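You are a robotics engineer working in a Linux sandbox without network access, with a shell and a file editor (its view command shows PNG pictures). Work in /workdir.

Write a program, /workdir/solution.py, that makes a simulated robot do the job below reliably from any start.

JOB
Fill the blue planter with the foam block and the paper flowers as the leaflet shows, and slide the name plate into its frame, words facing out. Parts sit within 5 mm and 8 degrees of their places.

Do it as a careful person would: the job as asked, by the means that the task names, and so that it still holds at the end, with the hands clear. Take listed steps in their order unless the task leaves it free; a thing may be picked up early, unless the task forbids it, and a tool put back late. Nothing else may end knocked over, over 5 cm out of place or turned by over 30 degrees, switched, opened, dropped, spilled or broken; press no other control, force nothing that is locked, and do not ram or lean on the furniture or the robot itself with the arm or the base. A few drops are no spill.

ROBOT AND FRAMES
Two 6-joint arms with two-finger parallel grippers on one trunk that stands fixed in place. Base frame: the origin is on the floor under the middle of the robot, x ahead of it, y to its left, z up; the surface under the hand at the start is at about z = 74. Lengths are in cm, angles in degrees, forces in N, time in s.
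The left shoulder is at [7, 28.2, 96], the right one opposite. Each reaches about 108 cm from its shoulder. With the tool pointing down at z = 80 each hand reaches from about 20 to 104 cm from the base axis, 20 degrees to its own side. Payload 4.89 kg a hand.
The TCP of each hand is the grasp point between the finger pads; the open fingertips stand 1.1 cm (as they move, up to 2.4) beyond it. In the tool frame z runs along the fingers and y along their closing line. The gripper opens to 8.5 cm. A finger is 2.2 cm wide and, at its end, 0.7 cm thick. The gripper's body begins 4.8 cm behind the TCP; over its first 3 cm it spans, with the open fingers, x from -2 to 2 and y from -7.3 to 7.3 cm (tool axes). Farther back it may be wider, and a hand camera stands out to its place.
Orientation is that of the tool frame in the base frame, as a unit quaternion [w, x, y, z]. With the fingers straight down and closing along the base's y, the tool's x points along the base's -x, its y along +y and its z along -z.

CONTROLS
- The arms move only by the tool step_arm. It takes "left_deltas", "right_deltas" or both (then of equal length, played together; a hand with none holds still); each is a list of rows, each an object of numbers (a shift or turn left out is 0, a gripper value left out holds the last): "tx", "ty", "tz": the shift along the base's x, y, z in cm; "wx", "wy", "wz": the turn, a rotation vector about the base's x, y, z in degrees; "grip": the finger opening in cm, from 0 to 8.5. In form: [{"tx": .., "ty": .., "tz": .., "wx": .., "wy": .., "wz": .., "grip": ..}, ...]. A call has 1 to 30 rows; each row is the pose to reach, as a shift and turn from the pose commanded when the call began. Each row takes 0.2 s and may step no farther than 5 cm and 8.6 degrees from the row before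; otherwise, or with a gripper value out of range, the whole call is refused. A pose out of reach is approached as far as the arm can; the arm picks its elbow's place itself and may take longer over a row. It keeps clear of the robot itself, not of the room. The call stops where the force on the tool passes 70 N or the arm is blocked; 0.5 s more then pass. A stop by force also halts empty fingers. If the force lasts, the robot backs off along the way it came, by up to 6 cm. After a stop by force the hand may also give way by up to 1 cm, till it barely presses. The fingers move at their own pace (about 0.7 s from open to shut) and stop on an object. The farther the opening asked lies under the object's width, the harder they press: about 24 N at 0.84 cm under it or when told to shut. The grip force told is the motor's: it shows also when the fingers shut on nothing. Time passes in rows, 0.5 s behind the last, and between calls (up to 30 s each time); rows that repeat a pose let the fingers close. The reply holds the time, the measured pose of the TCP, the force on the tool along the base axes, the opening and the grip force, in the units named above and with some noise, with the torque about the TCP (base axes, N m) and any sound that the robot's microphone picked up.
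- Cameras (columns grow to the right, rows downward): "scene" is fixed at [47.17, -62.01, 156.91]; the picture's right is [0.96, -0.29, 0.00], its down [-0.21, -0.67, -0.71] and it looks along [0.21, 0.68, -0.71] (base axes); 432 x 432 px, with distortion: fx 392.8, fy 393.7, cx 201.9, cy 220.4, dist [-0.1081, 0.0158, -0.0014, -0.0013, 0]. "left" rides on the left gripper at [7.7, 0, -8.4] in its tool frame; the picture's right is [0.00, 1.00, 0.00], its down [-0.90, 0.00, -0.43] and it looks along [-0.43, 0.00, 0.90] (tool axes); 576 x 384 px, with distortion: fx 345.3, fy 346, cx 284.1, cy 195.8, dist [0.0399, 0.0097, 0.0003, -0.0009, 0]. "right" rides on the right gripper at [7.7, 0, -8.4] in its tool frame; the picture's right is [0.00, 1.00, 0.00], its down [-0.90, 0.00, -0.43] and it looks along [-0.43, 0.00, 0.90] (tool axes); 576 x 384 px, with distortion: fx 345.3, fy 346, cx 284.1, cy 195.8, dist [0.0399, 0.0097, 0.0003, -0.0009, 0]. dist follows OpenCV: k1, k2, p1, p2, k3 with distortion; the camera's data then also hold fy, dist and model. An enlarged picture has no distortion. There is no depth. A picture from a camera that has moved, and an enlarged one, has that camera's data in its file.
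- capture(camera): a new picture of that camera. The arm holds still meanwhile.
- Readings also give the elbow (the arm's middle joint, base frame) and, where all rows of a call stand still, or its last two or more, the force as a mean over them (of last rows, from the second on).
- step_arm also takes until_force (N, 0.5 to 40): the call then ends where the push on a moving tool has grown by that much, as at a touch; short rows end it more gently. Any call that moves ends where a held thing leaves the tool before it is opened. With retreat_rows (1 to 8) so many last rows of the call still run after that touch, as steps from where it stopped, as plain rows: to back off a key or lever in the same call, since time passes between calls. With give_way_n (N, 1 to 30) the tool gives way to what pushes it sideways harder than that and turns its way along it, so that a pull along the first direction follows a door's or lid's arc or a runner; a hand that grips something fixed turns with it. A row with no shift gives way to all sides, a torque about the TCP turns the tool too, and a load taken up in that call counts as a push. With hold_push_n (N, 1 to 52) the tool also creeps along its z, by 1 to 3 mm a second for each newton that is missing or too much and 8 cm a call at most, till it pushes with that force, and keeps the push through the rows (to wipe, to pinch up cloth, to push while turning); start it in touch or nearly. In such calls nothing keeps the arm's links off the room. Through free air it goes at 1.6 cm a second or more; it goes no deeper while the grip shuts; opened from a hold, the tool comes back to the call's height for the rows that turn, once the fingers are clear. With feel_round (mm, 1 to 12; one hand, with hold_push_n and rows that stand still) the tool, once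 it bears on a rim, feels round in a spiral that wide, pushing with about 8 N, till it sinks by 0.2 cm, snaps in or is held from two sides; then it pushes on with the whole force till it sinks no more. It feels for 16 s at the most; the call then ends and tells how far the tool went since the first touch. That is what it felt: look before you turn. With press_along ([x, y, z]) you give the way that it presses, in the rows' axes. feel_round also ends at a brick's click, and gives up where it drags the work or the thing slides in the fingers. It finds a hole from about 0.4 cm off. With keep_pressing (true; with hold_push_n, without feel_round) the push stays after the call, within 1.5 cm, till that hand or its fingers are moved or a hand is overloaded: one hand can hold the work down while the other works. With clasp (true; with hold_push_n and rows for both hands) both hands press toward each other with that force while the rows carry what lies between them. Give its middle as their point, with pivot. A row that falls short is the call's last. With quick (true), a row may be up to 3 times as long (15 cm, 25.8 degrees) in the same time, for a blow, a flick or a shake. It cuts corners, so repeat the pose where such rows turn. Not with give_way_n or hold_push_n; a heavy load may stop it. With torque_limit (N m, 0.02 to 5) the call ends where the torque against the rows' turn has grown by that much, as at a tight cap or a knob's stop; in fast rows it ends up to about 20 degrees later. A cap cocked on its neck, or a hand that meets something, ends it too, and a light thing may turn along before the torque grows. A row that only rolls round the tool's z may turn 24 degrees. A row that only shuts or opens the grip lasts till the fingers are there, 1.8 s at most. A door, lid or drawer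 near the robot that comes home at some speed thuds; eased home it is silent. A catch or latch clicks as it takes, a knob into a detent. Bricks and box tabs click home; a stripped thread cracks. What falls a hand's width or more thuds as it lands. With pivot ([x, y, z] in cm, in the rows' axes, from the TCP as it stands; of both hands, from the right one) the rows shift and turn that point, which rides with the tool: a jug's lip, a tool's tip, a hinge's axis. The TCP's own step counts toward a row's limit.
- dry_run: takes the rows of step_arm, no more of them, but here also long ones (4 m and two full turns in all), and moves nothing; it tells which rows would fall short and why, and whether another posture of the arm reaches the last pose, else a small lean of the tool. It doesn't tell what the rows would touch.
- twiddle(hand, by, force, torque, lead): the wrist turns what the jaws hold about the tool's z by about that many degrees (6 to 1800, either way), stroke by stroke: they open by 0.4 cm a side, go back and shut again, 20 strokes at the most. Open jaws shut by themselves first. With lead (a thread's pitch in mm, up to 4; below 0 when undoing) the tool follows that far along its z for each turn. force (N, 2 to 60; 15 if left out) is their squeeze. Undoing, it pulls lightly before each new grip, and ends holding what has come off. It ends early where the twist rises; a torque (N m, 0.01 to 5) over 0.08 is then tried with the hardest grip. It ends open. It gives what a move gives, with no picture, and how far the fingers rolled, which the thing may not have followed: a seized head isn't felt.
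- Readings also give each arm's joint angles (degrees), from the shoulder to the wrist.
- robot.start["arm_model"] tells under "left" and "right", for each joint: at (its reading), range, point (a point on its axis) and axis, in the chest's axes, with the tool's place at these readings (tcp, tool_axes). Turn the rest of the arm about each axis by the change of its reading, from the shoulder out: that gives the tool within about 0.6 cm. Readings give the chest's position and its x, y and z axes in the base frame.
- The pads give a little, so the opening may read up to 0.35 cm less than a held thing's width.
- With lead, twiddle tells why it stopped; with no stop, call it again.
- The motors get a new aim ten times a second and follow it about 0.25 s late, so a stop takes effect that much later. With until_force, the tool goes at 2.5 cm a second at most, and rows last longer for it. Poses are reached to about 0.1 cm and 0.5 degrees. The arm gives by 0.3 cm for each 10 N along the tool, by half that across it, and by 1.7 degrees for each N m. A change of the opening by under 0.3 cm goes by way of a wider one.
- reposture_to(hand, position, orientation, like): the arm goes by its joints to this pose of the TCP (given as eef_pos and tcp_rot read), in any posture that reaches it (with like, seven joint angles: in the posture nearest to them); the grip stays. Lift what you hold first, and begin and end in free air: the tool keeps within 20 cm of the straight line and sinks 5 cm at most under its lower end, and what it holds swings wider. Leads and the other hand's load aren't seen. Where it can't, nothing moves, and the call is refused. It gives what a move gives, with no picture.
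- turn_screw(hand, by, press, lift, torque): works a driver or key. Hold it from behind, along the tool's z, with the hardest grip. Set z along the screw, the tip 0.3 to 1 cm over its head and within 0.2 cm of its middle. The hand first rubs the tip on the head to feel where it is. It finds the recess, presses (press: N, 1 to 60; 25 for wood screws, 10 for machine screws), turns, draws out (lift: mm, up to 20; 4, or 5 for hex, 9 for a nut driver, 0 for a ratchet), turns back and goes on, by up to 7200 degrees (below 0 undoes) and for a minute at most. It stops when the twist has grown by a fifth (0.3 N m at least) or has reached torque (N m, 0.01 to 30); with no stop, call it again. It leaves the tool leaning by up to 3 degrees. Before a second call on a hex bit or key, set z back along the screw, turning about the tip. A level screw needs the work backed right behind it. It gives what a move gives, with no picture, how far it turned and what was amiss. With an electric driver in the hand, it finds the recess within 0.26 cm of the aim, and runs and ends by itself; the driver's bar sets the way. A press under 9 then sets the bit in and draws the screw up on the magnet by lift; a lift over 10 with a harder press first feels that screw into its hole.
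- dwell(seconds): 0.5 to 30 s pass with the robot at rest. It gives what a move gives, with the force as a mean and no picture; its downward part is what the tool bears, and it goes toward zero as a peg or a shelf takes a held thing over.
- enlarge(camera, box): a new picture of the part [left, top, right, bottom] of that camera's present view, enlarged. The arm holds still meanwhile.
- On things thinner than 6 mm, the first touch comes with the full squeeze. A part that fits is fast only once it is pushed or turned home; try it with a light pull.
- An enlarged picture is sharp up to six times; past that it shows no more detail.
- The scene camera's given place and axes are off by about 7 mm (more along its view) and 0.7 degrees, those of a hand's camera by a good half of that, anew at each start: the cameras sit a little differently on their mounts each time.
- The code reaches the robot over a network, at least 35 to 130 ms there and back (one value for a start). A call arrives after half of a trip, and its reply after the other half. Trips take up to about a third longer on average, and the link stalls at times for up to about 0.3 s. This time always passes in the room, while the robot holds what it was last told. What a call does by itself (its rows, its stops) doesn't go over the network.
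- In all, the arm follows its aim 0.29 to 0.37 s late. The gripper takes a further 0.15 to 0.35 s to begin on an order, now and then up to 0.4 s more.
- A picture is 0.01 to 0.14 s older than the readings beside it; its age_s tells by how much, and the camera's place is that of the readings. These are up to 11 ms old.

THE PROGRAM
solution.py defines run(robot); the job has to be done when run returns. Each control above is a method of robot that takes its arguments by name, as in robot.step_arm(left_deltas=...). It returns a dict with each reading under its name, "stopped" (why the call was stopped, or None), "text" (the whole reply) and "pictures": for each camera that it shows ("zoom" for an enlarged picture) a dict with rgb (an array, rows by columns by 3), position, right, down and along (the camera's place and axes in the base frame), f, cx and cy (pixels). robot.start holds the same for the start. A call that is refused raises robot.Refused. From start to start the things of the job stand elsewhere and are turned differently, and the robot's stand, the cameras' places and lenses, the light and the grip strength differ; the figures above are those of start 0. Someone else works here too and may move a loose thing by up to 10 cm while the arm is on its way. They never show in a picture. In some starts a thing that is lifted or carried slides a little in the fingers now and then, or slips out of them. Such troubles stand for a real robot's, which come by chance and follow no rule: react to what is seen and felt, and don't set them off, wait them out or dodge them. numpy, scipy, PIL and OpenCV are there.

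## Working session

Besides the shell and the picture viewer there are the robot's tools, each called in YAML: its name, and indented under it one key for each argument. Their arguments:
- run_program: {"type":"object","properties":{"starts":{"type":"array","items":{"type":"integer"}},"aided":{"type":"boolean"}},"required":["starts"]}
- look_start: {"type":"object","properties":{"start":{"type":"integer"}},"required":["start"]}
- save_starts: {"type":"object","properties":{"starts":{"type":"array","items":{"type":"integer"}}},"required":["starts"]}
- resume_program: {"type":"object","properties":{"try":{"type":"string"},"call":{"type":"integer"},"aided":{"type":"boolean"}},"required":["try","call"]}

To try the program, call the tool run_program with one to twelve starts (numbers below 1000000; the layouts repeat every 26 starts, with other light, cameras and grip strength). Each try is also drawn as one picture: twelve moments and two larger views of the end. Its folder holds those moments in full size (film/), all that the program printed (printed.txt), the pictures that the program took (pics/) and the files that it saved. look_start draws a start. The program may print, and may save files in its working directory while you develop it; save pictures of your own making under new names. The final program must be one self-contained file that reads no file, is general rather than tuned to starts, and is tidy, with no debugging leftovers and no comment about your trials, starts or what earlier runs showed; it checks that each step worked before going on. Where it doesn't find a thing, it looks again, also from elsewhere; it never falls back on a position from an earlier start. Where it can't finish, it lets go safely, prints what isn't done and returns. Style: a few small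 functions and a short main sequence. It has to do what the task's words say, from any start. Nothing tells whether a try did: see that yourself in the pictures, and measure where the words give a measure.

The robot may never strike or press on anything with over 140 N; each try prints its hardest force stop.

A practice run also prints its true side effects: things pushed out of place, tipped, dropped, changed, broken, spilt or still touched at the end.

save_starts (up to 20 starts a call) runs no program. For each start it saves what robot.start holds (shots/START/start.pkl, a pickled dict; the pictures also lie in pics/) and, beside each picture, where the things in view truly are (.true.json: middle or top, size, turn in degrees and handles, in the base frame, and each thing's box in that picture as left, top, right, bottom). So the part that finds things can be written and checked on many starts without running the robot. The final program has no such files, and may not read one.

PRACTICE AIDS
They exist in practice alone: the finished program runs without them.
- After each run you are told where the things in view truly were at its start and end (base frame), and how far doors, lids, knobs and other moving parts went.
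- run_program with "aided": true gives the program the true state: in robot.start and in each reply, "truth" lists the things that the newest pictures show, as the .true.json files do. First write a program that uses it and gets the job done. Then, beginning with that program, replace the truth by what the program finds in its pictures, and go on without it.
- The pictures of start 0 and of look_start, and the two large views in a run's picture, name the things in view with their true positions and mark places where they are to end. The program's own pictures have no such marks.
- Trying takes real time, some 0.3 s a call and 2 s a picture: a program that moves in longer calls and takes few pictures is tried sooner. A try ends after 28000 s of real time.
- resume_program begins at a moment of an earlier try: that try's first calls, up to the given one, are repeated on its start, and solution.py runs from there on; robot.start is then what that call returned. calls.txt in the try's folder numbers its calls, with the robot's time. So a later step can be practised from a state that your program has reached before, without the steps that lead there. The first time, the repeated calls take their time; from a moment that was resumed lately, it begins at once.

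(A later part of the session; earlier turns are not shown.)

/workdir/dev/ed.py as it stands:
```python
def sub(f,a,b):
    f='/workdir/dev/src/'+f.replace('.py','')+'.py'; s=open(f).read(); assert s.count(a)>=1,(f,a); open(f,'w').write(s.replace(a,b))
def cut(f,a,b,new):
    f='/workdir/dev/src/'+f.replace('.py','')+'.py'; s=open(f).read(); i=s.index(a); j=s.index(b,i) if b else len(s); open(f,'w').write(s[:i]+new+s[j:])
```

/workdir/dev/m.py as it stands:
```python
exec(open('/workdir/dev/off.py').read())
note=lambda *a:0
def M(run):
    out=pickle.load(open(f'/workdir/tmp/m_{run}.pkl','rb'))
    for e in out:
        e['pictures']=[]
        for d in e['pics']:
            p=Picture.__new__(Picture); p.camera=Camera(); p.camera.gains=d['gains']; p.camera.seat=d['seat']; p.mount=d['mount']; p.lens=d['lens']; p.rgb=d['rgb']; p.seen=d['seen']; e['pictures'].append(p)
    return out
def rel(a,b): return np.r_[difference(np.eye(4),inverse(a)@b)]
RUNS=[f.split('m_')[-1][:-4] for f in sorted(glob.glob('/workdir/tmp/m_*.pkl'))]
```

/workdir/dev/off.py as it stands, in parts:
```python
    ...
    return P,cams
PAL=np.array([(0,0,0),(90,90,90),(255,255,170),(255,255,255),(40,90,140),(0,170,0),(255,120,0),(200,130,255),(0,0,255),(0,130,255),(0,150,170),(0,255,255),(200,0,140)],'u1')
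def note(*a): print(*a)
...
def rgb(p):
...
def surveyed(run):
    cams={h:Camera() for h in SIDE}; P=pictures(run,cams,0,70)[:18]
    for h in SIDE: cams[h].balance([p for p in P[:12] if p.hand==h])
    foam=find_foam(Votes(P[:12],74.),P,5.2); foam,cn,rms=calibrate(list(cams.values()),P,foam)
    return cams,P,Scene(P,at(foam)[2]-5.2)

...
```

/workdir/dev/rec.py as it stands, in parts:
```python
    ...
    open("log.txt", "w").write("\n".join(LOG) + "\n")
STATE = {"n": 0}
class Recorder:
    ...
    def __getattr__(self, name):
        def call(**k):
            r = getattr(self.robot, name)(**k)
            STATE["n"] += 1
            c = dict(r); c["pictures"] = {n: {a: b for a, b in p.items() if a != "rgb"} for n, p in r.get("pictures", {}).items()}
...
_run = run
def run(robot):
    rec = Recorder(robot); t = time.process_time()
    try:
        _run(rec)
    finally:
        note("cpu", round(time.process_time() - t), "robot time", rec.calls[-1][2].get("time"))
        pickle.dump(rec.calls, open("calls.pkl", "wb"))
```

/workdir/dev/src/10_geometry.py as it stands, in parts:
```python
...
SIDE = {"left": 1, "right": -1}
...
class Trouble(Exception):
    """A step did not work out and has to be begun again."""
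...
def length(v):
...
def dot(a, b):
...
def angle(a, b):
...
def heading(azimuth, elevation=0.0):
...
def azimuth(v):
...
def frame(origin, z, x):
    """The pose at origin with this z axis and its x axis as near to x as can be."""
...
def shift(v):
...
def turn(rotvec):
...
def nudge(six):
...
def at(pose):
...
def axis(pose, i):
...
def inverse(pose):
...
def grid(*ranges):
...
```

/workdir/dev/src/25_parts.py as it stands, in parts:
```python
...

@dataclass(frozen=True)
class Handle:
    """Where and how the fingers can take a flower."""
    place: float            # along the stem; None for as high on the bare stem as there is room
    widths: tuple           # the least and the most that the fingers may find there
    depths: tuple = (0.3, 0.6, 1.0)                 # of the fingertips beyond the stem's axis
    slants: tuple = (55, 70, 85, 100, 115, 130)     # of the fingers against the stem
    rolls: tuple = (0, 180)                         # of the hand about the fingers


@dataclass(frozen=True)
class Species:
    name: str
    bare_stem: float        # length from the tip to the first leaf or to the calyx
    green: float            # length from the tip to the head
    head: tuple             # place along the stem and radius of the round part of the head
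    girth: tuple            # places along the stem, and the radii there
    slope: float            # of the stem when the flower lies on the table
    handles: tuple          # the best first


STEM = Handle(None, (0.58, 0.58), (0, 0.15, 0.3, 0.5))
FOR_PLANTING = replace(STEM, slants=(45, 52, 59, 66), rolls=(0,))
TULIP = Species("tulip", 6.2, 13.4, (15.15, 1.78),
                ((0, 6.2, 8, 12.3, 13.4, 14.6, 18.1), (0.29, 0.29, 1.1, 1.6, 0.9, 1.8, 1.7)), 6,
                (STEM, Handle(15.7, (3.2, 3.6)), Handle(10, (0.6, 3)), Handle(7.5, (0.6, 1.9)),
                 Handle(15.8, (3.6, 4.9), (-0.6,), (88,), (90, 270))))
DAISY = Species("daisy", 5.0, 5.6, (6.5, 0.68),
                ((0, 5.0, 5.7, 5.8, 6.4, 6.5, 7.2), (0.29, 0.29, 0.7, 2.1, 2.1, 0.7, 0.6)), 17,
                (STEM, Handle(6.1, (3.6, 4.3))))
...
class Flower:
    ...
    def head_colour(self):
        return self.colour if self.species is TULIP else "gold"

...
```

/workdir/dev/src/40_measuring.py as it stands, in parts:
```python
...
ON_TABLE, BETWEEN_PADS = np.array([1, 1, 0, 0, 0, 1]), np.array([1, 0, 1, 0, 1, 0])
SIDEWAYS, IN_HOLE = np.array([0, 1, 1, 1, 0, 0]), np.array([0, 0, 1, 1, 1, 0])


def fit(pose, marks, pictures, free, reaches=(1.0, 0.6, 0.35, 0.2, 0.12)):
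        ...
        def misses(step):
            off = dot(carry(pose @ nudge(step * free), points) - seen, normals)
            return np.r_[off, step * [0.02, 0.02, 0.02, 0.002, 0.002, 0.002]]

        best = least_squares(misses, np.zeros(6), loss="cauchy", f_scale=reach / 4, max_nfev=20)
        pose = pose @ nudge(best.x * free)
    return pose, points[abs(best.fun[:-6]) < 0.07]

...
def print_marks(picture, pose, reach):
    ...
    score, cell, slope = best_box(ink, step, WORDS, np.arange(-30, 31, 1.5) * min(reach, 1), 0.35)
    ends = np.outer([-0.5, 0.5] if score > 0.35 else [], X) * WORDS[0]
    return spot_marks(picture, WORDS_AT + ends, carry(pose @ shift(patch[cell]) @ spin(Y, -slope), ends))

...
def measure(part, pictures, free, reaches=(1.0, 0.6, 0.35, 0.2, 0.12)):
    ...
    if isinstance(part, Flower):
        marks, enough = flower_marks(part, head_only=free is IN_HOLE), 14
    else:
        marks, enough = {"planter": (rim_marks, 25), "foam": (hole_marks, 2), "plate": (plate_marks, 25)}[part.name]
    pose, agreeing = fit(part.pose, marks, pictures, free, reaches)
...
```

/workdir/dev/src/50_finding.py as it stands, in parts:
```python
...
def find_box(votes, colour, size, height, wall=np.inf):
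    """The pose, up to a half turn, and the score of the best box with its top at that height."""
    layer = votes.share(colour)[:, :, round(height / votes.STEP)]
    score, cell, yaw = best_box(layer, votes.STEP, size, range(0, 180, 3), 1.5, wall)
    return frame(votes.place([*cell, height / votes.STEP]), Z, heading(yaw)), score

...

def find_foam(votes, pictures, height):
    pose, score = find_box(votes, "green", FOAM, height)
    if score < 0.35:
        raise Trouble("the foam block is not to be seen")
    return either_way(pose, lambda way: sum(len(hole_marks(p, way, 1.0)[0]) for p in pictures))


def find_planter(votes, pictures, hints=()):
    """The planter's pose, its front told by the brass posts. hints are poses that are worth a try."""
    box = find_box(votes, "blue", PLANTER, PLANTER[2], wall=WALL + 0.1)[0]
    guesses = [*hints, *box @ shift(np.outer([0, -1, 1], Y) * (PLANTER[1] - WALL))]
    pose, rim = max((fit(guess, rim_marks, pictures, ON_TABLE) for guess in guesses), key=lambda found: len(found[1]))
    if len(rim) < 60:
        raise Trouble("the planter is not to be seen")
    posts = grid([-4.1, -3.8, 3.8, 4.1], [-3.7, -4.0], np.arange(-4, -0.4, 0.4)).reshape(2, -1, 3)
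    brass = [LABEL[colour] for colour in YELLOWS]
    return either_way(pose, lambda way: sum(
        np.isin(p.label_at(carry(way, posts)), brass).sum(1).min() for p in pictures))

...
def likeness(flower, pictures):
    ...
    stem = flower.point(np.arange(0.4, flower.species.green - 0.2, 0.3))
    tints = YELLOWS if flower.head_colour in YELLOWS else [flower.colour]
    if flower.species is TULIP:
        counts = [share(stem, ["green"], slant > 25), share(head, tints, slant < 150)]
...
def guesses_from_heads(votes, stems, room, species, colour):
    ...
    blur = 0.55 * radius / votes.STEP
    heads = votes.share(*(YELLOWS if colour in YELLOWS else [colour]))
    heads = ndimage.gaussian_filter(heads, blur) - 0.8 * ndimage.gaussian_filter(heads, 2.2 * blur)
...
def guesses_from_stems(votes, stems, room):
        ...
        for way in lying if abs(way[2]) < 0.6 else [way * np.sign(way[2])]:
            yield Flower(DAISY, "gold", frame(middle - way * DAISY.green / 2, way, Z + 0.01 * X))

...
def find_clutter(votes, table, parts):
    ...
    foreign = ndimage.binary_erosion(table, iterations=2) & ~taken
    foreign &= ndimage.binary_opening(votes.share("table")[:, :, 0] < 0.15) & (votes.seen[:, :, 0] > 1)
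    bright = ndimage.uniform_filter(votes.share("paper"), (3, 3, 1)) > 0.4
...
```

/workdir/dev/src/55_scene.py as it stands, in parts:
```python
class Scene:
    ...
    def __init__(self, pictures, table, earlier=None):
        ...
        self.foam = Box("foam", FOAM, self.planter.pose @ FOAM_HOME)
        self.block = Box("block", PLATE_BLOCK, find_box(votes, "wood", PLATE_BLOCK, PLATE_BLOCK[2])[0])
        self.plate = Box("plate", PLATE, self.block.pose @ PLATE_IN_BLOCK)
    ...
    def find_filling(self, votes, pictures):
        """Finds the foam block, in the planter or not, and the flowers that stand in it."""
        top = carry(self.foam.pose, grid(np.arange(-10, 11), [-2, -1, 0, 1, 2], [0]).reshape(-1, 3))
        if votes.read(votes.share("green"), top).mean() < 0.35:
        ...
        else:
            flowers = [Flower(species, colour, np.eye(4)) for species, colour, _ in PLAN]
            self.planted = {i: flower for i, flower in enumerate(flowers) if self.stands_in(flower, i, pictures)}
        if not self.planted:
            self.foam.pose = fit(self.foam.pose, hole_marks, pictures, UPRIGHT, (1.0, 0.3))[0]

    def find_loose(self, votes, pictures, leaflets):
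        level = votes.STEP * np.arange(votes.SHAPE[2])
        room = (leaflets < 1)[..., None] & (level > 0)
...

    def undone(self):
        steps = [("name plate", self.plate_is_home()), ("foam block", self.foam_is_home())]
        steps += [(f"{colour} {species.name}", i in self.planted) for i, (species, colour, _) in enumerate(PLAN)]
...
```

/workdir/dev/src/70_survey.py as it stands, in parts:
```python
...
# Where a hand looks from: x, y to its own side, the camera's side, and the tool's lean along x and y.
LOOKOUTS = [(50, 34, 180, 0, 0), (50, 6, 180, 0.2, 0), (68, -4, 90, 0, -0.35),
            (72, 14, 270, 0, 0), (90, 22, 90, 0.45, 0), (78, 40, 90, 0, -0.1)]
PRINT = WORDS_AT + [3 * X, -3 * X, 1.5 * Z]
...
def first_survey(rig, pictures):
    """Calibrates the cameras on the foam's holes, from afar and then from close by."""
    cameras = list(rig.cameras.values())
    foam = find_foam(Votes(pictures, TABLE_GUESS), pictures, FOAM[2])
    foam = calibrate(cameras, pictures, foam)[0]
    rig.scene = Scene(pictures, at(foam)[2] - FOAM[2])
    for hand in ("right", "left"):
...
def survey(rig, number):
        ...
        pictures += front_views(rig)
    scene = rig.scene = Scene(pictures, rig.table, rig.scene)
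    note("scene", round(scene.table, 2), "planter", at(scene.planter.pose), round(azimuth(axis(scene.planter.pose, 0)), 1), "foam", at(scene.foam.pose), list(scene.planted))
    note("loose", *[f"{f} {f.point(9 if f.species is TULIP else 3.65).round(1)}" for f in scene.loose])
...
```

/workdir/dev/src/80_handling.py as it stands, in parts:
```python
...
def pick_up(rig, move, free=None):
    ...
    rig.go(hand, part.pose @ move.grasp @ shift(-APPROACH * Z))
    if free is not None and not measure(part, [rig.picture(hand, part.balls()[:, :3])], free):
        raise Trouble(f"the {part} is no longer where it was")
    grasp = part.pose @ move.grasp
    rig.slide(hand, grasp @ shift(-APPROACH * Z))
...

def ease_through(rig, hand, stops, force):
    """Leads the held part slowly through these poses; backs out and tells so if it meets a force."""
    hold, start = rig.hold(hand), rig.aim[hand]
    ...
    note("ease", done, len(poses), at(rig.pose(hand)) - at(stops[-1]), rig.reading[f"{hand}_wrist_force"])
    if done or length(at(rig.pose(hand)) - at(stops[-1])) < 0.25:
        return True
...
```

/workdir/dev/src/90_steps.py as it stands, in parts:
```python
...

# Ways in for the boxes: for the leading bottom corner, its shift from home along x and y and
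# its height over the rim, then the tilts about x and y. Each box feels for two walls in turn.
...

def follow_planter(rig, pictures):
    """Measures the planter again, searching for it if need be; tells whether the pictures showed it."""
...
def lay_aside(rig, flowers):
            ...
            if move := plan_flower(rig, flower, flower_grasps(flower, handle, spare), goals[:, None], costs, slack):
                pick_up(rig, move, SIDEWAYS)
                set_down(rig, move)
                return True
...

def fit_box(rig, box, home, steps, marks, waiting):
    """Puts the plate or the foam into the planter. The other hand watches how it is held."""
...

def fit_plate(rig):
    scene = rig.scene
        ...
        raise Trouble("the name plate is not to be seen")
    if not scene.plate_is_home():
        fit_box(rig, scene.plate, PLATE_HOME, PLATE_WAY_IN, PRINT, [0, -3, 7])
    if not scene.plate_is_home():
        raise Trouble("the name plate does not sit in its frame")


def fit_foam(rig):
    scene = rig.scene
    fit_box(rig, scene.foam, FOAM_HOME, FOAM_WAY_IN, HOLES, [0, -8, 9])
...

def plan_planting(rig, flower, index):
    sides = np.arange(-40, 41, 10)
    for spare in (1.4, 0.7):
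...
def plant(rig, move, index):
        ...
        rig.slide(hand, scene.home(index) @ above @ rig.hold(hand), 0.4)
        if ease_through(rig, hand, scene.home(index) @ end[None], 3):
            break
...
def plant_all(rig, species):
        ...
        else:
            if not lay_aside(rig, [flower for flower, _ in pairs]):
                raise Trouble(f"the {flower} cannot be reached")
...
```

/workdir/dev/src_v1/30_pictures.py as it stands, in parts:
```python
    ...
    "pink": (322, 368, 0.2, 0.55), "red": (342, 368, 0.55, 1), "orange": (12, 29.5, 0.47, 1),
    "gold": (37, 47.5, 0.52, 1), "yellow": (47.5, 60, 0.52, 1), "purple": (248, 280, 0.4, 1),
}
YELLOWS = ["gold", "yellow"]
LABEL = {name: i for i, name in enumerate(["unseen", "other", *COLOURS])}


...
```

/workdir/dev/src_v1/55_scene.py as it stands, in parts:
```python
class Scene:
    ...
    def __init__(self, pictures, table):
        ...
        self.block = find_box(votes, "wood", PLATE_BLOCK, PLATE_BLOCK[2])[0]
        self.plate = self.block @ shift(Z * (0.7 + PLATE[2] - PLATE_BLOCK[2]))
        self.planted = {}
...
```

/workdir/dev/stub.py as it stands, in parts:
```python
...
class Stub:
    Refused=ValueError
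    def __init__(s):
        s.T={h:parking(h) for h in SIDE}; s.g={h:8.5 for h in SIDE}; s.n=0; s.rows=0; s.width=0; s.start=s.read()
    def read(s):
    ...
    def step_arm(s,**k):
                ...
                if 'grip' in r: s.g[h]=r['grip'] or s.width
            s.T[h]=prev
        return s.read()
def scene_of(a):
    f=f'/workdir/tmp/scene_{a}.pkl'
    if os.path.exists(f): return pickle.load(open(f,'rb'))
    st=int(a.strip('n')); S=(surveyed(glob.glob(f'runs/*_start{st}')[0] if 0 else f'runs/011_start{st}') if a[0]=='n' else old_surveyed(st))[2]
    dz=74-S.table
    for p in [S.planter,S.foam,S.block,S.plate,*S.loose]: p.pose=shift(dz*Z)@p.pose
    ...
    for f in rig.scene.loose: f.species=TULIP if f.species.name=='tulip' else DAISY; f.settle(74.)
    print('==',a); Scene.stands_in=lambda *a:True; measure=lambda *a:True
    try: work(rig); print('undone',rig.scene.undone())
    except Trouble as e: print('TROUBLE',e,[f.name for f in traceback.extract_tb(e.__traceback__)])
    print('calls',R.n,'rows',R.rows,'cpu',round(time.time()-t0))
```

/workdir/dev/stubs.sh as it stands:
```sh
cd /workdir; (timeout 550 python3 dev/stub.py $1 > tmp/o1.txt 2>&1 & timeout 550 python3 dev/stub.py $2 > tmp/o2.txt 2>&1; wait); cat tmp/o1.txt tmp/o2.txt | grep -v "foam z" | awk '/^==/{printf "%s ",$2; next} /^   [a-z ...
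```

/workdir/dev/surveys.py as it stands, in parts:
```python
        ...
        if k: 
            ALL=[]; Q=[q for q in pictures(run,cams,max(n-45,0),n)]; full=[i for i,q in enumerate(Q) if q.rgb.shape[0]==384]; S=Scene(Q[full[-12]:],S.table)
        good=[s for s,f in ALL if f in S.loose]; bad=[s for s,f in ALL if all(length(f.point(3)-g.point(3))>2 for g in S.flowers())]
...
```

```bash
cd /workdir; for f in runs/01[2345]_*/log.txt; do grep -B4 "slipped" $f | grep -o "pick [a-z]* [a-z]*\|stopped in row [0-9]* ([a-z]* hand): the held\|TROUBLE.*slipped\|^\[[0-9]*\] TR" | tr '\n' ';' | sed "s|^|$f |"; grep -q slipped $f && echo; done; for f in runs/01[2345]_*/log.txt; do echo -n "$(grep -c '] gap' $f) "; done; echo; python - <<'E'
import pickle,glob,os
for r in sorted(glob.glob('/workdir/runs/01[2345]_*')):
    if not os.path.exists(r+'/calls.pkl'): continue
    C=pickle.load(open(r+'/calls.pkl','rb'))
    for i,(n,k,x) in enumerate(C):
        if n=='step_arm' and 'left the tool' in str(x['stopped']):
            h='left' if 'left_deltas' in k else 'right'
            j=max(j for j in range(i) if C[j][0]=='step_arm' and C[j][1].get(h+'_deltas',[{}])[0].get('grip')==0)
            print(r[-11:],i+1,'calls since grip',i-j,'t',round(x['time']-C[j][2]['time'],1),'from',C[j][2][h+'_eef_pos'],'to',x[h+'_eef_pos'],'gap',C[j][2][h+'_finger_gap'],x[h+'_finger_gap'],[l for l in x['text'].split('\n') if 'heard' in l])
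E
```

```text
runs/012_start5/log.txt pick plate right;stopped in row 8 (right hand): the held;stopped in row 8 (right hand): the held;[75] TR;
runs/013_start0/log.txt pick yellow tulip;stopped in row 11 (left hand): the held;stopped in row 11 (left hand): the held;[58] TR;
runs/014_start29/log.txt pick purple tulip;stopped in row 10 (left hand): the held;stopped in row 10 (left hand): the held;[472] TR;pick purple tulip;stopped in row 7 (left hand): the held;stopped in row 7 (left hand): the held;[524] TR;
runs/015_start66/log.txt pick plate right;stopped in row 11 (right hand): the held;stopped in row 11 (right hand): the held;[350] TR;
runs/015_start69/log.txt pick purple tulip;stopped in row 8 (left hand): the held;stopped in row 8 (left hand): the held;[220] TR;
runs/015_start75/log.txt pick red tulip;stopped in row 3 (left hand): the held;stopped in row 3 (left hand): the held;[1016] TR;pick red tulip;[1988] TR;pick red tulip;stopped in row 14 (left hand): the held;stopped in row 14 (left hand): the held;[3414] TR;
2 3 2 8 4 12 14 11 11 200 15 14 12 10 12 7 878 10 7 
/012_start5 75 calls since grip 1 t 2.1 from [63.49, -29.29, 80.2] to [63.34, -29.35, 83.32] gap 0.27 0.01 []
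/013_start0 58 calls since grip 1 t 2.6 from [86.5, 9.18, 76.65] to [86.63, 9.17, 81.52] gap 0.58 0.03 []
014_start29 472 calls since grip 1 t 2.4 from [86.6, 20.01, 76.74] to [86.56, 20.01, 81.3] gap 0.6 0.01 []
014_start29 524 calls since grip 2 t 5.7 from [86.62, 20.46, 76.78] to [84.83, 21.58, 95.97] gap 0.58 0.0 ['heard: thud']
015_start66 350 calls since grip 1 t 2.7 from [53.31, -26.66, 80.14] to [53.31, -26.51, 85.21] gap 0.27 0.0 []
015_start69 220 calls since grip 1 t 2.1 from [79.76, 28.21, 76.78] to [79.73, 28.2, 80.09] gap 0.58 0.01 []
```

```bash
cd /workdir; cat > tmp/e.py <<'E'
import sys; sys.path.insert(0,'dev')
from ed import *
sub('50_finding','''votes.share("table")[:, :, 0] < 0.15)''','''votes.share("table", "blue")[:, :, 0] < 0.15)''')
sub('70_survey','''LOOKOUTS = [(50, 34, 180, 0, 0), (50, 6, 180, 0.2, 0), (68, -4, 90, 0, -0.35),
''','''LOOKOUTS = [(50, 34, 180, 0, 0), (47, 8, 180, 0.05, 0), (50, 2, 90, 0, 0), (68, -4, 90, 0, -0.35),
''')
sub('40_measuring','''            return np.r_[off, step * [0.02, 0.02, 0.02, 0.002, 0.002, 0.002]]

        best = least_squares(misses, np.zeros(6), loss="cauchy", f_scale=reach / 4, max_nfev=20)
        pose = pose @ nudge(best.x * free)
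    return pose, points[abs(best.fun[:-6]) < 0.07]''','''            damped = np.sign(off) * np.sqrt(np.log1p((4 * off / reach) ** 2)) * reach / 4
            return np.r_[damped, step * [0.04, 0.04, 0.04, 0.006, 0.006, 0.006]]

        pose = pose @ nudge(least_squares(misses, np.zeros(6), max_nfev=20).x * free)
    return pose, points[abs(dot(carry(pose, points) - seen, normals)) < 0.07]''')
sub('40_measuring','''    ends = np.outer([-0.5, 0.5] if score > 0.35 else [], X) * WORDS[0]''','''    legible = score > 0.35 and angle(at(pose) - picture.eye, axis(pose, 1)) < 78
    ends = np.outer([-0.5, 0.5] if legible else [], X) * WORDS[0]''')
sub('40_measuring','''head_only=free is IN_HOLE), 14''','''head_only=free is IN_HOLE), 25 if free is ANY_WAY else 9''')
sub('40_measuring','''"foam": (hole_marks, 2)''','''"foam": (hole_marks, 4)''')
cut('90_steps','# Ways in for the boxes','def follow_planter','''@dataclass(frozen=True)
class Fitting:
    """How a box goes into the planter; everything is in the planter's frame."""
    home: np.ndarray
    waiting: tuple      # the shift from home at which the other hand looks at it
    marks: np.ndarray   # points of the box that this hand should see
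    view: tuple         # from how far to the side and how high, in degrees
    way_in: list        # for the leading bottom corner: shift along x and y, height over the rim, tilts

    def stops(self, box):
        corner, steps = box.size * [0.5, 0.5, -1], np.array(self.way_in, float)
        places = steps[:, :3] + (at(self.home) + corner) * [1, 1, 0]
        return shift(places) @ turn(np.c_[steps[:, 3:], np.zeros(len(steps))]) @ shift(-corner)


# On its way in, each box dips one corner first and then feels for two walls in turn.
PLATE_FITTING = Fitting(
    PLATE_HOME, (0, -3, 7), grid([-3.5, 3.5], [-0.15], [-4.4, -2.3]).reshape(-1, 3), (25, 28),
    [(-0.45, -0.3, 0.7, 0, 0), (-0.45, -0.3, -0.3, 0, 0), (-0.45, 0.15, -0.3, 0, 0), (-0.45, 0.13, -0.9, 0, 4.3),
     (0.27, 0.13, -0.9, 0, 4.3), (0.23, 0.12, -1.0, 0, 0), (0.23, 0.1, -2.6, 0, 0)])
FOAM_FITTING = Fitting(
    FOAM_HOME, (0, -8, 9), HOLES, (50, 45),
    [(-0.45, -0.4, 0.7, -8, 2.2), (-0.45, -0.4, -0.4, -8, 2.2), (0.32, -0.4, -0.4, -8, 2.2), (0.25, -0.4, -0.4, -8, 0),
     (0.25, 0.25, -0.4, -8, 0), (0.24, 0.17, -0.5, 0, 0), (0.24, 0.17, -2.1, 0, 0)])
RIM = grid([-11, 11], [-3.2, 3.2], [0]).reshape(-1, 3)
ROUNDS, SPARE_MOVES = 12, 5


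''')
cut('90_steps','def fit_box','def fit_plate','''def fit_box(rig, box, fitting):
    """Puts the plate or the foam into the planter. The other hand watches how it is held."""
    planter, stops = rig.scene.planter, fitting.stops(box)
    move = plan_box(rig, box, planter.pose @ stops[-1], 1.3)
    pick_up(rig, move, ON_TABLE if box is rig.scene.foam else None)
    hand = move.hand
    for side, height in fitting.view + np.array([(0, 0), (15, 10), (-15, 0), (30, 0), (0, 20)]):
        bring(rig, hand, planter.pose @ shift(fitting.waiting) @ fitting.home)
        marks, rim = carry(box.pose, fitting.marks), carry(planter.pose, RIM)
        ways = heading(azimuth(-axis(planter.pose, 1)) + np.array([-side, side]), height)
        watcher = rig.face(np.vstack([marks, rim[::2]]), ways, 30, [planter], clear_of=planter.pose @ stops[-1] @ rig.hold(hand))
        from_above = rig.picture(hand)
        if not (follow_planter(rig, [rig.picture(watcher, rim), from_above])
                and measure(box, [rig.picture(watcher, marks), from_above], BETWEEN_PADS)):
            continue
        rig.slide(hand, planter.pose @ shift(2 * Z) @ stops[0] @ rig.hold(hand))
        rig.slide(hand, planter.pose @ stops[0] @ rig.hold(hand), 0.5)
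        if ease_through(rig, hand, planter.pose @ stops[1:], 6, 0.8):
            break
    else:
        raise Trouble(f"the {box} does not go in")
    let_go(rig, hand, move.opening)
    box.pose = planter.pose @ fitting.home
    pictures = [rig.picture(watcher, carry(planter.pose, RIM)), rig.picture(hand)]
    follow_planter(rig, pictures)
    pictures.append(rig.picture(watcher, carry(box.pose, fitting.marks)))
    seen = measure(box, pictures, np.ones(6) if box is rig.scene.foam else BETWEEN_PADS)
    if not (seen and sits_at(box.pose, planter.pose @ fitting.home)):
        raise Trouble(f"the {box} is not seen to sit in its place")


''')
cut('90_steps','''    if not scene.plate_is_home():
        fit_box''','def plan_planting','''    if not scene.plate_is_home():
        fit_box(rig, scene.plate, PLATE_FITTING)


''')
sub('90_steps','        fit_foam(rig)\n','        fit_box(rig, scene.foam, FOAM_FITTING)\n')
sub('90_steps','sides = np.arange(-40, 41, 10)','sides = np.arange(-120, 121, 10)')
sub('90_steps','end[None], 3):','end[None], 3, 0.25):')
sub('80_handling','''def ease_through(rig, hand, stops, force):
    """Leads the held part slowly through these poses; backs out and tells so if it meets a force."""''','''def ease_through(rig, hand, stops, force, near_enough):
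    """Leads the held part slowly through these poses; backs out and tells so if it meets a force."""''')
sub('80_handling','at(stops[-1])) < 0.25:','at(stops[-1])) < near_enough:')
sub('90_steps','''    scene = rig.scene
    while holes''','''    scene, spare_moves = rig.scene, SPARE_MOVES
    while holes''')
sub('90_steps','''            if not lay_aside(rig, [flower for flower, _ in pairs]):''','''            spare_moves -= 1
            if spare_moves < 0 or not lay_aside(rig, [flower for flower, _ in pairs]):''')
cut('90_steps','def run(robot)',None,'''def run(robot):
    rig = Rig(robot)
    for hand in SIDE:
        rig.slide(hand, frame([*at(rig.pose(hand))[:2], HIGH], -Z, -X))
    for number in range(ROUNDS):
        try:
            withdraw(rig)
            expected = undone(rig.scene)
            survey(rig, number)
            note("undone", undone(rig.scene))
            if not undone(rig.scene):
                break
            if len(undone(rig.scene)) > len(expected):
                raise Trouble("a step that was done seems to be undone")
            work(rig)
        except (Trouble, robot.Refused) as trouble:
            note("TROUBLE", trouble)
            print(f"Looking again, because {trouble}.")
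    withdraw(rig)
    print(f"Not done: {', '.join(undone(rig.scene))}." if undone(rig.scene) else "The planter is filled.")
''')
cut('55_scene','''
    def undone(self)''',None,'''

def undone(scene):
    """The names of the parts that the scene, if there is one, does not show in their places."""
    steps = [("name plate", scene and scene.plate_is_home()), ("foam block", scene and scene.foam_is_home())]
    steps += [(f"{colour} {kind.name}", scene and i in scene.planted) for i, (kind, colour, _) in enumerate(PLAN)]
    return [name for name, done in steps if not done]
''')
s=open('dev/rec.py').read()
s=s.replace('''            r = getattr(self.robot, name)(**k)
''','''            if STATE["n"] >= 1000 or time.time() - STATE["t0"] > 1800: raise SystemError("dev budget used up")
            r = getattr(self.robot, name)(**k)
''').replace('STATE = {"n": 0}','STATE = {"n": 0, "t0": time.time()}').replace('rec = Recorder(robot); t','STATE["t0"] = time.time(); rec = Recorder(robot); t')
open('dev/rec.py','w').write(s)
s=open('dev/stub.py').read().replace("rig.scene.undone()","undone(rig.scene)")
s=s.replace("""            s.T[h]=prev
""","""            s.T[h]=prev
            if s.rig and h in s.rig.held:
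                rel=inverse(T0)@s.rig.held[h].pose; c=carry(inverse(s.rig.held[h].pose),s.rig.held[h].balls()[:,:3]).mean(0)[None]; G=s.rig.scene.ground
                for r in rows:
                    v=np.array([r.get(q,0.) for q in ROW_KEYS]); T=turn(v[3:])@T0; T[:3,3]=at(T0)+v[:3]; p=carry(T@rel,c)[0]
                    s.carried.append((min(p[0]-G[:,0].min(),G[:,1].max()-p[1])+1.5,p[2]-74))
""").replace("    def __init__(s):\n","    rig=None\n    def __init__(s):\n        s.carried=[]\n").replace("print('==',a);","print('==',a); R.rig=rig;").replace("'cpu',round(time.time()-t0))","'cpu',round(time.time()-t0),'carried',len(R.carried),'off',sum(e<0 for e,z in R.carried),'near edge',sum(e<4 for e,z in R.carried),'high',sum(z>25 for e,z in R.carried))")
open('dev/stub.py','w').write(s)
s=open('dev/off.py').read()
s=s.replace("P=pictures(run,cams,0,70)[:18]","n=12 if int(run.split('/')[-1][:3])<16 else 14; P=pictures(run,cams,0,80)[:n+6]").replace("for h in SIDE: cams[h].balance([p for p in P[:12] if p.hand==h])\n    foam=find_foam(Votes(P[:12],74.)","for h in SIDE: cams[h].balance([p for p in P[:n] if p.hand==h])\n    foam=find_foam(Votes(P[:n],74.)")
open('dev/off.py','w').write(s)
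E
python tmp/e.py; cat > tmp/t.py <<'E'
exec(open('/workdir/dev/m.py').read())
for run in RUNS:
    for e in M(run):
        if not e['pictures']: continue
        nm=e['name'].split()
        if len(nm)==2: part=Flower(TULIP if nm[1]=='tulip' else DAISY,nm[0],e['pose'])
        else: part=Box(nm[0],{'planter':PLANTER,'foam':FOAM,'plate':PLATE}[nm[0]],e['pose'])
        free=next((f for f in (IN_HOLE,ANY_WAY) if (f==e['free']).all()),e['free'])
        ok=measure(part,e['pictures'],free); d=rel(e['after'],part.pose)
        if ok!=e['ok'] or length(d[:3])>.05 or length(d[3:])>.5: print(run,e['n'],e['name'],e['free'],e['ok'],ok,'old',rel(e['pose'],e['after']),'new',rel(e['pose'],part.pose))
E
time python tmp/t.py; cat dev/stubs.sh
```

```text
015_start66 53 yellow tulip [0 1 1 1 0 0] False True old [ 0.  0.  0. -0.  0.  0.] new [ 0.    2.81  0.24 10.93  0.   -0.  ]
015_start66 89 yellow tulip [0 1 1 1 0 0] False True old [ 0.  0.  0.  0. -0. -0.] new [ 0.   -0.03  0.    0.29  0.   -0.  ]
015_start66 125 yellow tulip [0 1 1 1 0 0] False True old [ 0. -0.  0.  0.  0. -0.] new [ 0.   -0.04  0.17  0.3  -0.   -0.  ]
015_start66 198 yellow tulip [0 1 1 1 0 0] False True old [-0.  0.  0. -0.  0.  0.] new [ 0.    2.79  0.7  11.21  0.   -0.  ]
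015_start66 234 yellow tulip [0 1 1 1 0 0] False True old [ 0.  0.  0.  0. -0. -0.] new [0.   0.08 0.16 0.62 0.   0.  ]
015_start66 270 yellow tulip [0 1 1 1 0 0] True True old [ 0.   -0.05 -0.06  0.31  0.    0.  ] new [ 0.   -0.04 -0.01  0.36  0.    0.  ]
015_start66 448 foam [1. 1. 1. 1. 1. 1.] True True old [  0.42  -0.2    1.21 -35.24  -0.9    0.3 ] new [  0.38  -0.02   1.66 -10.33   0.99   0.89]
015_start66 489 foam [1 1 0 0 0 1] True False old [-0.15 -0.07  0.    0.    0.    5.46] new [-0.  0.  0.  0.  0.  0.]
015_start66 587 foam [1 1 0 0 0 1] True False old [-0.31  0.13  0.    0.    0.   -0.7 ] new [ 0.  0.  0.  0.  0. -0.]
015_start66 597 foam [1 0 1 0 1 0] True False old [-0.51  0.   -0.05  0.    0.19  0.  ] new [-0.  0. -0.  0.  0.  0.]
015_start77 165 yellow tulip [0 1 1 1 0 0] False True old [ 0.  0.  0. -0. -0. -0.] new [ 0.    1.19  1.29 70.13 -0.    0.  ]
cd /workdir; (timeout 550 python3 dev/stub.py $1 > tmp/o1.txt 2>&1 & timeout 550 python3 dev/stub.py $2 > tmp/o2.txt 2>&1; wait); cat tmp/o1.txt tmp/o2.txt | grep -v "foam z" | awk '/^==/{printf "%s ",$2; next} /^   [a-z]/{printf "%s%s/%s/%s ", substr($1,1,2),substr($2,1,1),substr($3,1,1),$NF; next}/^calls/{print; next}{printf "%s ",$0}' | cut -c1-300
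real	0m59.057s
user	0m58.200s
sys	0m0.339s
```

```bash
cd /workdir; cat > tmp/e.py <<'E'
import sys; sys.path.insert(0,'dev')
from ed import *
sub('40_measuring','''SIDEWAYS, IN_HOLE = np.array([0, 1, 1, 1, 0, 0]), np.array([0, 0, 1, 1, 1, 0])
''','''SIDEWAYS, IN_HOLE = np.array([0, 1, 1, 1, 0, 0]), np.array([0, 0, 1, 1, 1, 0])
UNTURNED, LOOSE = np.array([0, 1, 1, 0, 0, 0]), np.array([1, 1, 1, 1, 1, 1])
''')
sub('90_steps','np.ones(6) if box','LOOSE if box')
sub('90_steps','''                pick_up(rig, move, SIDEWAYS)
                set_down''','''                pick_up(rig, move, SIDEWAYS if handle is STEM else UNTURNED)
                set_down''')
sub('80_handling','''    if free is not None and not measure(part, [rig.picture(hand, part.balls()[:, :3])], free):
        raise Trouble(f"the {part} is no longer where it was")
''','''    if free is not None:
        seen = measure(part, [rig.picture(hand, part.balls()[:, :3])], free)
        if not (seen and sits_at(part.pose, move.start, 1.5, 8)):
            raise Trouble(f"the {part} is not seen where it was")
''')
cut('50_finding','def find_foam','def find_planter','''def find_foam(votes, pictures, height):
    pose = find_box(votes, "green", FOAM, height)
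    return either_way(pose, lambda way: sum(len(hole_marks(p, way, 1.0)[0]) for p in pictures))


def best_fit(guesses, marks, pictures, free, least, name):
    """The pose, fitted from one of the guesses, that the most marks agree with."""
    pose, agreeing = max((fit(guess, marks, pictures, free) for guess in guesses), key=lambda found: len(found[1]))
    note("best", name, len(agreeing))
    if len(agreeing) < least:
        raise Trouble(f"the {name} is not to be seen")
    return pose


''')
cut('50_finding','''    box = find_box(votes, "blue"''','    posts = grid','''    box = find_box(votes, "blue", PLANTER, PLANTER[2], wall=WALL + 0.1)
    guesses = [*hints, *box @ shift(np.outer([0, -1, 1], Y) * (PLANTER[1] - WALL))]
    pose = best_fit(guesses, rim_marks, pictures, ON_TABLE, 60, "planter")
''')
sub('50_finding','''    """The pose, up to a half turn, and the score of the best box with its top at that height."""''','''    """The pose, up to a half turn, of the best box of this colour with its top at that height."""''')
sub('50_finding','score, cell, yaw = best_box(layer','_, cell, yaw = best_box(layer')
sub('50_finding','Z, heading(yaw)), score','Z, heading(yaw))')
sub('55_scene','PLATE_BLOCK[2])[0])','PLATE_BLOCK[2]))')
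cut('55_scene','        top = carry(self.foam.pose','    def find_loose','''        flowers = [Flower(species, colour, np.eye(4)) for species, colour, _ in PLAN]
        self.planted = {i: flower for i, flower in enumerate(flowers) if self.stands_in(flower, i, pictures)}
        if not self.planted:
            guesses = [self.foam.pose, *(find_foam(votes, pictures, FOAM[2] + raised) for raised in (0, 2.3, 4.6))]
            self.foam.pose = best_fit(guesses, hole_marks, pictures, LOOSE, 20, "foam block")

''')
sub('70_survey','''    cameras = list(rig.cameras.values())
''','''    cameras = list(rig.cameras.values())
    for camera in cameras:
        camera.seat = np.eye(4)
''')
E
python tmp/e.py; cat > tmp/t.py <<'E'
exec(open('/workdir/dev/m.py').read())
for e in M('015_start66'):
    if e['n'] in (53,89,125,198,234,270,285,326):
        part=Flower(TULIP,e['name'].split()[0],e['pose']); q,ag=fit(part.pose,flower_marks(part),e['pictures'],UNTURNED); print(e['n'],len(ag),rel(e['pose'],q))
note=lambda *a:print(*a) if a[0]=='best' else 0
run='runs/015_start66'; t=time.time(); cams,P,S=surveyed(run); print(time.time()-t,at(S.foam.pose),axis(S.foam.pose,2))
for a,b in ((449,480),(545,578)):
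    t=time.time(); Q=pictures(run,cams,a,b); S2=Scene(Q,S.table,S); print(len(Q),rel(S2.planter.pose@FOAM_HOME,S2.foam.pose),len(S2.loose),time.time()-t)
cams,Q=pickle.load(open('tmp/q75.pkl','rb')); S=Scene(Q,73.99); print(at(S.planter.pose),list(S.planted))
E
time python tmp/t.py
```

```text
53 8 [ 0.   -0.18  0.38 -0.    0.    0.  ]
89 12 [ 0.   -0.11  0.13  0.   -0.   -0.  ]
125 11 [ 0.   -0.13  0.19  0.    0.   -0.  ]
198 12 [ 0.   -0.16  0.43 -0.    0.    0.  ]
234 12 [ 0.   -0.08  0.17  0.   -0.   -0.  ]
270 14 [ 0.   -0.13 -0.06 -0.    0.    0.  ]
285 16 [ 0.   -0.01  0.03  0.    0.    0.  ]
326 17 [ 0.    0.    0.07 -0.   -0.   -0.  ]
best planter 964
best foam block 130
14.582359075546265 [50.3  -7.7  79.17] [-0.  0.  1.]
best planter 223
best foam block 65
12 [-0.2   0.05  1.8  -0.2  10.86 -0.08] 7 11.217750310897827
best planter 232
best foam block 72
12 [-0.33  0.14  1.82  0.01 10.95  0.01] 7 10.818971633911133
best planter 233
[80.79  0.7  78.59] [0, 1, 2, 3, 4, 5, 6]
real	0m47.279s
user	0m46.993s
sys	0m0.355s
```

```bash
cd /workdir; cat > tmp/e.py <<'E'
import sys; sys.path.insert(0,'dev')
from ed import *
sub('30_pictures','''YELLOWS = ["gold", "yellow"]
LABEL = {name: i for i, name in enumerate(["unseen", "other", *COLOURS])}
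''','''LABEL = {name: i for i, name in enumerate(["unseen", "other", *COLOURS])}
''')
sub('30_pictures','''    "gold": (37, 47.5, 0.52, 1), "yellow": (47.5, 60, 0.52, 1), "purple"''','''    "yellow": (37, 60, 0.52, 1), "purple"''')
sub('25_parts','else "gold"','else "yellow"')
sub('50_finding','''    brass = [LABEL[colour] for colour in YELLOWS]
''','')
sub('50_finding','np.isin(p.label_at(carry(way, posts)), brass).sum(1)','(p.label_at(carry(way, posts)) == LABEL["yellow"]).sum(1)')
sub('50_finding','''    tints = YELLOWS if flower.head_colour in YELLOWS else [flower.colour]
''','''    tints = [flower.head_colour]
''')
sub('50_finding','votes.share(*(YELLOWS if colour in YELLOWS else [colour]))','votes.share(colour)')
sub('50_finding','DAISY, "gold"','DAISY, "yellow"')
sub('55_scene','DAISY, "gold"','DAISY, "yellow"')
s=open('dev/off.py').read().replace("(0,150,170),","");open('dev/off.py','w').write(s)
E
python tmp/e.py; grep -n "gold\|YELLOWS" dev/src/*; cat > tmp/t.py <<'E'
exec(open('/workdir/dev/m.py').read())
for run in RUNS:
  for e in M(run):
    if e['pictures'] and ('yellow' in e['name'] or 'daisy' in e['name']):
        nm=e['name'].split(); part=Flower(TULIP if nm[1]=='tulip' else DAISY,nm[0],e['pose']); fr=UNTURNED if run[-2:]=='66' and e['n']<300 else e['free']
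        q,ag=fit(part.pose,flower_marks(part,(fr==IN_HOLE).all()),e['pictures'],fr); print(run,e['n'],len(ag),rel(e['pose'],q),rel(e['pose'],e['after']))
E
python tmp/t.py; sed -i 's/S=Scene(Q\[full\[-12\]:\],S.table)/S=Scene(Q[full[-12 if int(run[5:8])<16 else -14]:],S.table,S)/; s/max(n-45,0)/max(n-52,0)/' dev/surveys.py; (timeout 560 python dev/surveys.py runs/014_* runs/015_start{69,71} > tmp/o1.txt 2>&1 & timeout 560 python dev/surveys.py runs/015_start{72,73,76,66} > tmp/o2.txt 2>&1; wait); cat tmp/o1.txt tmp/o2.txt
```

```text
015_start66 53 14 [ 0.   -0.04 -0.14 -0.    0.    0.  ] [ 0.  0.  0. -0.  0.  0.]
015_start66 89 18 [ 0.   -0.12 -0.09  0.   -0.   -0.  ] [ 0.  0.  0.  0. -0. -0.]
015_start66 125 14 [ 0.   -0.04 -0.15  0.    0.   -0.  ] [ 0. -0.  0.  0.  0. -0.]
015_start66 198 14 [-0.   -0.05 -0.14 -0.    0.    0.  ] [-0.  0.  0. -0.  0.  0.]
015_start66 234 14 [ 0.    0.01 -0.14  0.   -0.   -0.  ] [ 0.  0.  0.  0. -0. -0.]
015_start66 270 16 [-0.   -0.12 -0.08 -0.    0.    0.  ] [ 0.   -0.05 -0.06  0.31  0.    0.  ]
015_start66 633 56 [ 0.    0.01 -0.04  0.3   0.    0.  ] [-0.    0.    0.61  0.26  0.    0.  ]
015_start69 140 56 [-0.    0.02 -0.05  0.09  0.   -0.  ] [-0.    0.02  0.93  0.06  0.    0.  ]
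015_start71 67 56 [ 0.    0.04  0.02 -0.06 -0.   -0.  ] [ 0.    0.03  0.02 -0.07 -0.   -0.  ]
015_start73 54 47 [ 0.   -0.04 -0.07 -0.09 -0.   -0.  ] [-0.   -0.04 -0.07 -0.09 -0.   -0.  ]
015_start73 211 56 [ 0.   -0.04  0.   -0.22 -0.    0.  ] [ 0.   -0.03  0.01 -0.14 -0.    0.  ]
015_start77 51 58 [-0.    0.03 -0.    0.02 -0.   -0.  ] [ 0.    0.04 -0.01  0.12 -0.    0.  ]
015_start77 66 31 [-0.    0.05  0.01  0.06 -0.    0.  ] [-0.    0.05  0.01  0.06  0.   -0.  ]
015_start77 165 9 [ 0.    1.19  1.29 70.13 -0.    0.  ] [ 0.  0.  0. -0. -0. -0.]
014_start26 50 7 planted 0 scores [0.55, 0.55, 0.62, 0.75, 0.9, 0.9, 0.95] best other 0.29 0
014_start26 341 7 planted 2 scores [0.54, 0.59, 0.7, 0.79, 0.8] best other 0.24 9
014_start26 391 7 planted 2 scores [0.53, 0.57, 0.75, 0.86, 0.9] best other 0.55 10
Traceback (most recent call last):
  File "/workdir/dev/surveys.py", line 14, in <module>
    ALL=[]; Q=[q for q in pictures(run,cams,max(n-52,0),n)]; full=[i for i,q in enumerate(Q) if q.rgb.shape[0]==384]; S=Scene(Q[full[-12 if int(run[5:8])<16 else -14]:],S.table,S)
                                                                                                                        ~~~~~^^^^^^^^^^^^^^^^^^^^^^^^^^^^^^^^^^^^^^^^^^^^^^^^^^^^^^
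  File "/workdir/dev/src/55_scene.py", line 16, in __init__
    self.find_filling(votes, pictures)
    ~~~~~~~~~~~~~~~~~^^^^^^^^^^^^^^^^^
  File "/workdir/dev/src/55_scene.py", line 28, in find_filling
    self.foam.pose = best_fit(guesses, hole_marks, pictures, LOOSE, 20, "foam block")
                     ~~~~~~~~^^^^^^^^^^^^^^^^^^^^^^^^^^^^^^^^^^^^^^^^^^^^^^^^^^^^^^^^
  File "/workdir/dev/src/50_finding.py", line 64, in best_fit
    raise Trouble(f"the {name} is not to be seen")
Trouble: the foam block is not to be seen
015_start72 48 7 planted 0 scores [0.36, 0.51, 0.54, 0.79, 0.82, 0.83, 0.92] best other 0.19 0
015_start72 359 7 planted 7 scores [] best other 0.4 9
015_start73 49 7 planted 0 scores [0.65, 0.65, 0.67, 0.67, 0.75, 0.89, 0.95] best other 0.17 0
015_start73 177 7 planted 0 scores [0.68, 0.71, 0.74, 0.74, 0.91, 0.91, 0.92] best other 0.4 12
015_start73 399 7 planted 7 scores [] best other 0.27 10
015_start76 48 7 planted 0 scores [0.39, 0.51, 0.78, 0.88, 0.9, 0.9, 0.93] best other 0.17 0
015_start76 397 7 planted 7 scores [] best other 0.22 9
015_start66 48 7 planted 0 scores [0.55, 0.65, 0.67, 0.68, 0.77, 0.94, 0.96] best other 0.41 0
015_start66 85 7 planted 0 scores [0.45, 0.72, 0.73, 0.74, 0.76, 0.81, 0.92] best other 0.21 11
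015_start66 121 7 planted 0 scores [0.58, 0.7, 0.73, 0.73, 0.73, 0.77, 0.94] best other 0.15 11
015_start66 157 7 planted 0 scores [0.43, 0.45, 0.7, 0.73, 0.74, 0.75, 0.93] best other 0.39 11
015_start66 194 7 planted 0 scores [0.37, 0.73, 0.73, 0.74, 0.74, 0.85, 0.89] best other 0.12 11
015_start66 230 7 planted 0 scores [0.46, 0.68, 0.72, 0.72, 0.73, 0.77, 0.93] best other 0.17 10
015_start66 266 7 planted 0 scores [0.4, 0.72, 0.73, 0.73, 0.74, 0.78, 0.92] best other 0.22 11
015_start66 322 7 planted 0 scores [0.55, 0.73, 0.73, 0.76, 0.84, 0.87, 0.93] best other 0.48 11
015_start66 381 7 planted 0 scores [0.32, 0.47, 0.7, 0.74, 0.75, 0.9, 0.93] best other 0.25 10
015_start66 480 7 planted 0 scores [0.65, 0.73, 0.73, 0.8, 0.84, 0.91, 0.92] best other 0.5 11
015_start66 578 7 planted 0 scores [0.52, 0.69, 0.7, 0.74, 0.75, 0.91, 0.93] best other 0.17 11
015_start66 842 7 planted 7 scores [] best other 0.23 9
```

```bash
cd /workdir; grep "scene\|TROUBLE\|pick" runs/014_start26/log.txt | cut -c1-120; cat > tmp/t.py <<'E'
exec(open('/workdir/dev/off.py').read())
note=lambda *a:0
run='runs/014_start26'; cams,P,S=surveyed(run)
note=lambda *a:print(*a) if a[0] in('best','measure') else 0
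import re
marks=[int(m) for m in re.findall(r'^\[(\d+)\] scene',open(run+'/log.txt').read(),re.M)]
for n in marks[1:2]+marks[3:4]:
    Q=pictures(run,cams,n-52,n); full=[i for i,q in enumerate(Q) if q.rgb.shape[0]==384]; print(n,[q.n for q in Q[full[-12]:]])
    try: S=Scene(Q[full[-12]:],S.table,S)
    except Trouble as e: print(e)
    print(at(S.planter.pose),azimuth(axis(S.planter.pose,0)))
E
python tmp/t.py
```

```text
[50] scene 74.04 planter [73.69  3.54 78.64] -90.0 foam [63.84  8.35 79.24] []
[50] pick yellow tulip left -3.65 tool z [-0.02  0.02 -1.  ] grasp [1.85 0.   4.98] [-1.    0.   -0.09]
[69] pick plate right 1.93 tool z [ 0.  0. -1.] grasp [0.   0.   1.08] [ 0.  0. -1.]
[91] pick foam left 1.37 tool z [ 0.  0. -1.] grasp [0.   0.   0.74] [ 0.  0. -1.]
[115] pick yellow tulip right -0.79 tool z [ 0.05  0.31 -0.95] grasp [1.69 0.   5.35] [-0.91  0.   -0.41]
[143] pick orange tulip left -0.06 tool z [ 0.16  0.26 -0.95] grasp [1.88 0.   5.43] [-0.91  0.   -0.41]
[169] pick red tulip left 0.04 tool z [-0.03  0.31 -0.95] grasp [2.01 0.   5.49] [-0.91  0.   -0.41]
[300] TROUBLE the red tulip does not go in
[341] scene 74.04 planter [73.91  3.15 78.64] -89.8 foam [73.91  3.15 80.04] [1, 3]
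[345] pick red tulip left 0.09 tool z [-0.06  0.31 -0.95] grasp [2.01 0.   5.49] [-0.91  0.   -0.41]
[356] TROUBLE the fingers did not get the red tulip
[391] scene 74.04 planter [73.94  3.17 78.64] -89.9 foam [73.94  3.17 80.04] [1, 3]
[395] pick red tulip left 0.07 tool z [ 0.01  0.31 -0.95] grasp [2.01 0.   5.49] [-0.91  0.   -0.41]
[422] pick purple tulip left 0.89 tool z [ 0.18 -0.3  -0.94] grasp [2.17 0.   5.56] [-0.91  0.   -0.41]
[448] pick white daisy right 0.3 tool z [ 0.22 -0.16 -0.96] grasp [1.59 0.   3.92] [-0.86  0.   -0.52]
[475] pick pink daisy right -0.97 tool z [-0.06  0.12 -0.99] grasp [1.69 0.   4.14] [-0.91  0.   -0.41]
[502] pick white daisy right -1.16 tool z [-0.14  0.04 -0.99] grasp [1.69 0.   4.14] [-0.91  0.   -0.41]
[560] TROUBLE the planter is not to be seen
[595] TROUBLE the planter is not to be seen
[630] TROUBLE the planter is not to be seen
[665] scene 74.04 planter [73.85  3.22 78.64] -89.9 foam [73.85  3.22 80.04] [0, 1, 2, 3, 4, 5, 6]
341 [314, 317, 320, 322, 325, 327, 329, 332, 335, 337, 339, 341]
best planter 330
measure red tulip 0 moved [0. 0. 0. 0. 0. 0.] at [75.18 11.26 76.84]
measure yellow tulip 72 moved [ 0.   -0.   -0.09 -0.77 -1.24 -0.  ] at [75.2   5.86 76.75]
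measure purple tulip 0 moved [ 0. -0.  0.  0.  0.  0.] at [75.22  0.46 76.84]
measure orange tulip 51 moved [-0.    0.   -0.07  1.46  0.16 -0.  ] at [75.24 -4.94 76.77]
measure white daisy 0 moved [0. 0. 0. 0. 0. 0.] at [72.59  8.55 76.84]
measure pink daisy 0 moved [-0.  0.  0.  0.  0.  0.] at [72.61  3.15 76.84]
measure white daisy 0 moved [0. 0. 0. 0. 0. 0.] at [72.63 -2.25 76.84]
[73.91  3.15 78.64] -89.79433391229524
665 [638, 641, 644, 646, 649, 651, 653, 656, 659, 661, 663, 665]
best planter 298
measure red tulip 0 moved [ 0.  0.  0.  0.  0. -0.] at [72.58 -4.89 76.84]
measure yellow tulip 3 moved [-0.01 -0.03  2.63  7.   -3.17  0.01] at [72.55  0.48 79.47]
measure purple tulip 0 moved [ 0.  0.  0.  0.  0. -0.] at [72.55  5.91 76.84]
measure orange tulip 3 moved [-0.01 -0.01 -0.07  2.29 -3.31  0.01] at [72.52 11.31 76.77]
measure white daisy 0 moved [ 0.  0.  0.  0.  0. -0.] at [75.17 -2.18 76.84]
measure pink daisy 15 moved [ 0.    0.01  0.07 -6.85  0.27  0.01] at [75.16  3.23 76.91]
measure white daisy 10 moved [ 0.06  0.07  0.54  3.95 11.02 -0.03] at [75.2   8.69 77.38]
best foam block 0
the foam block is not to be seen
[73.91  3.15 78.64] -89.79433391229524
```

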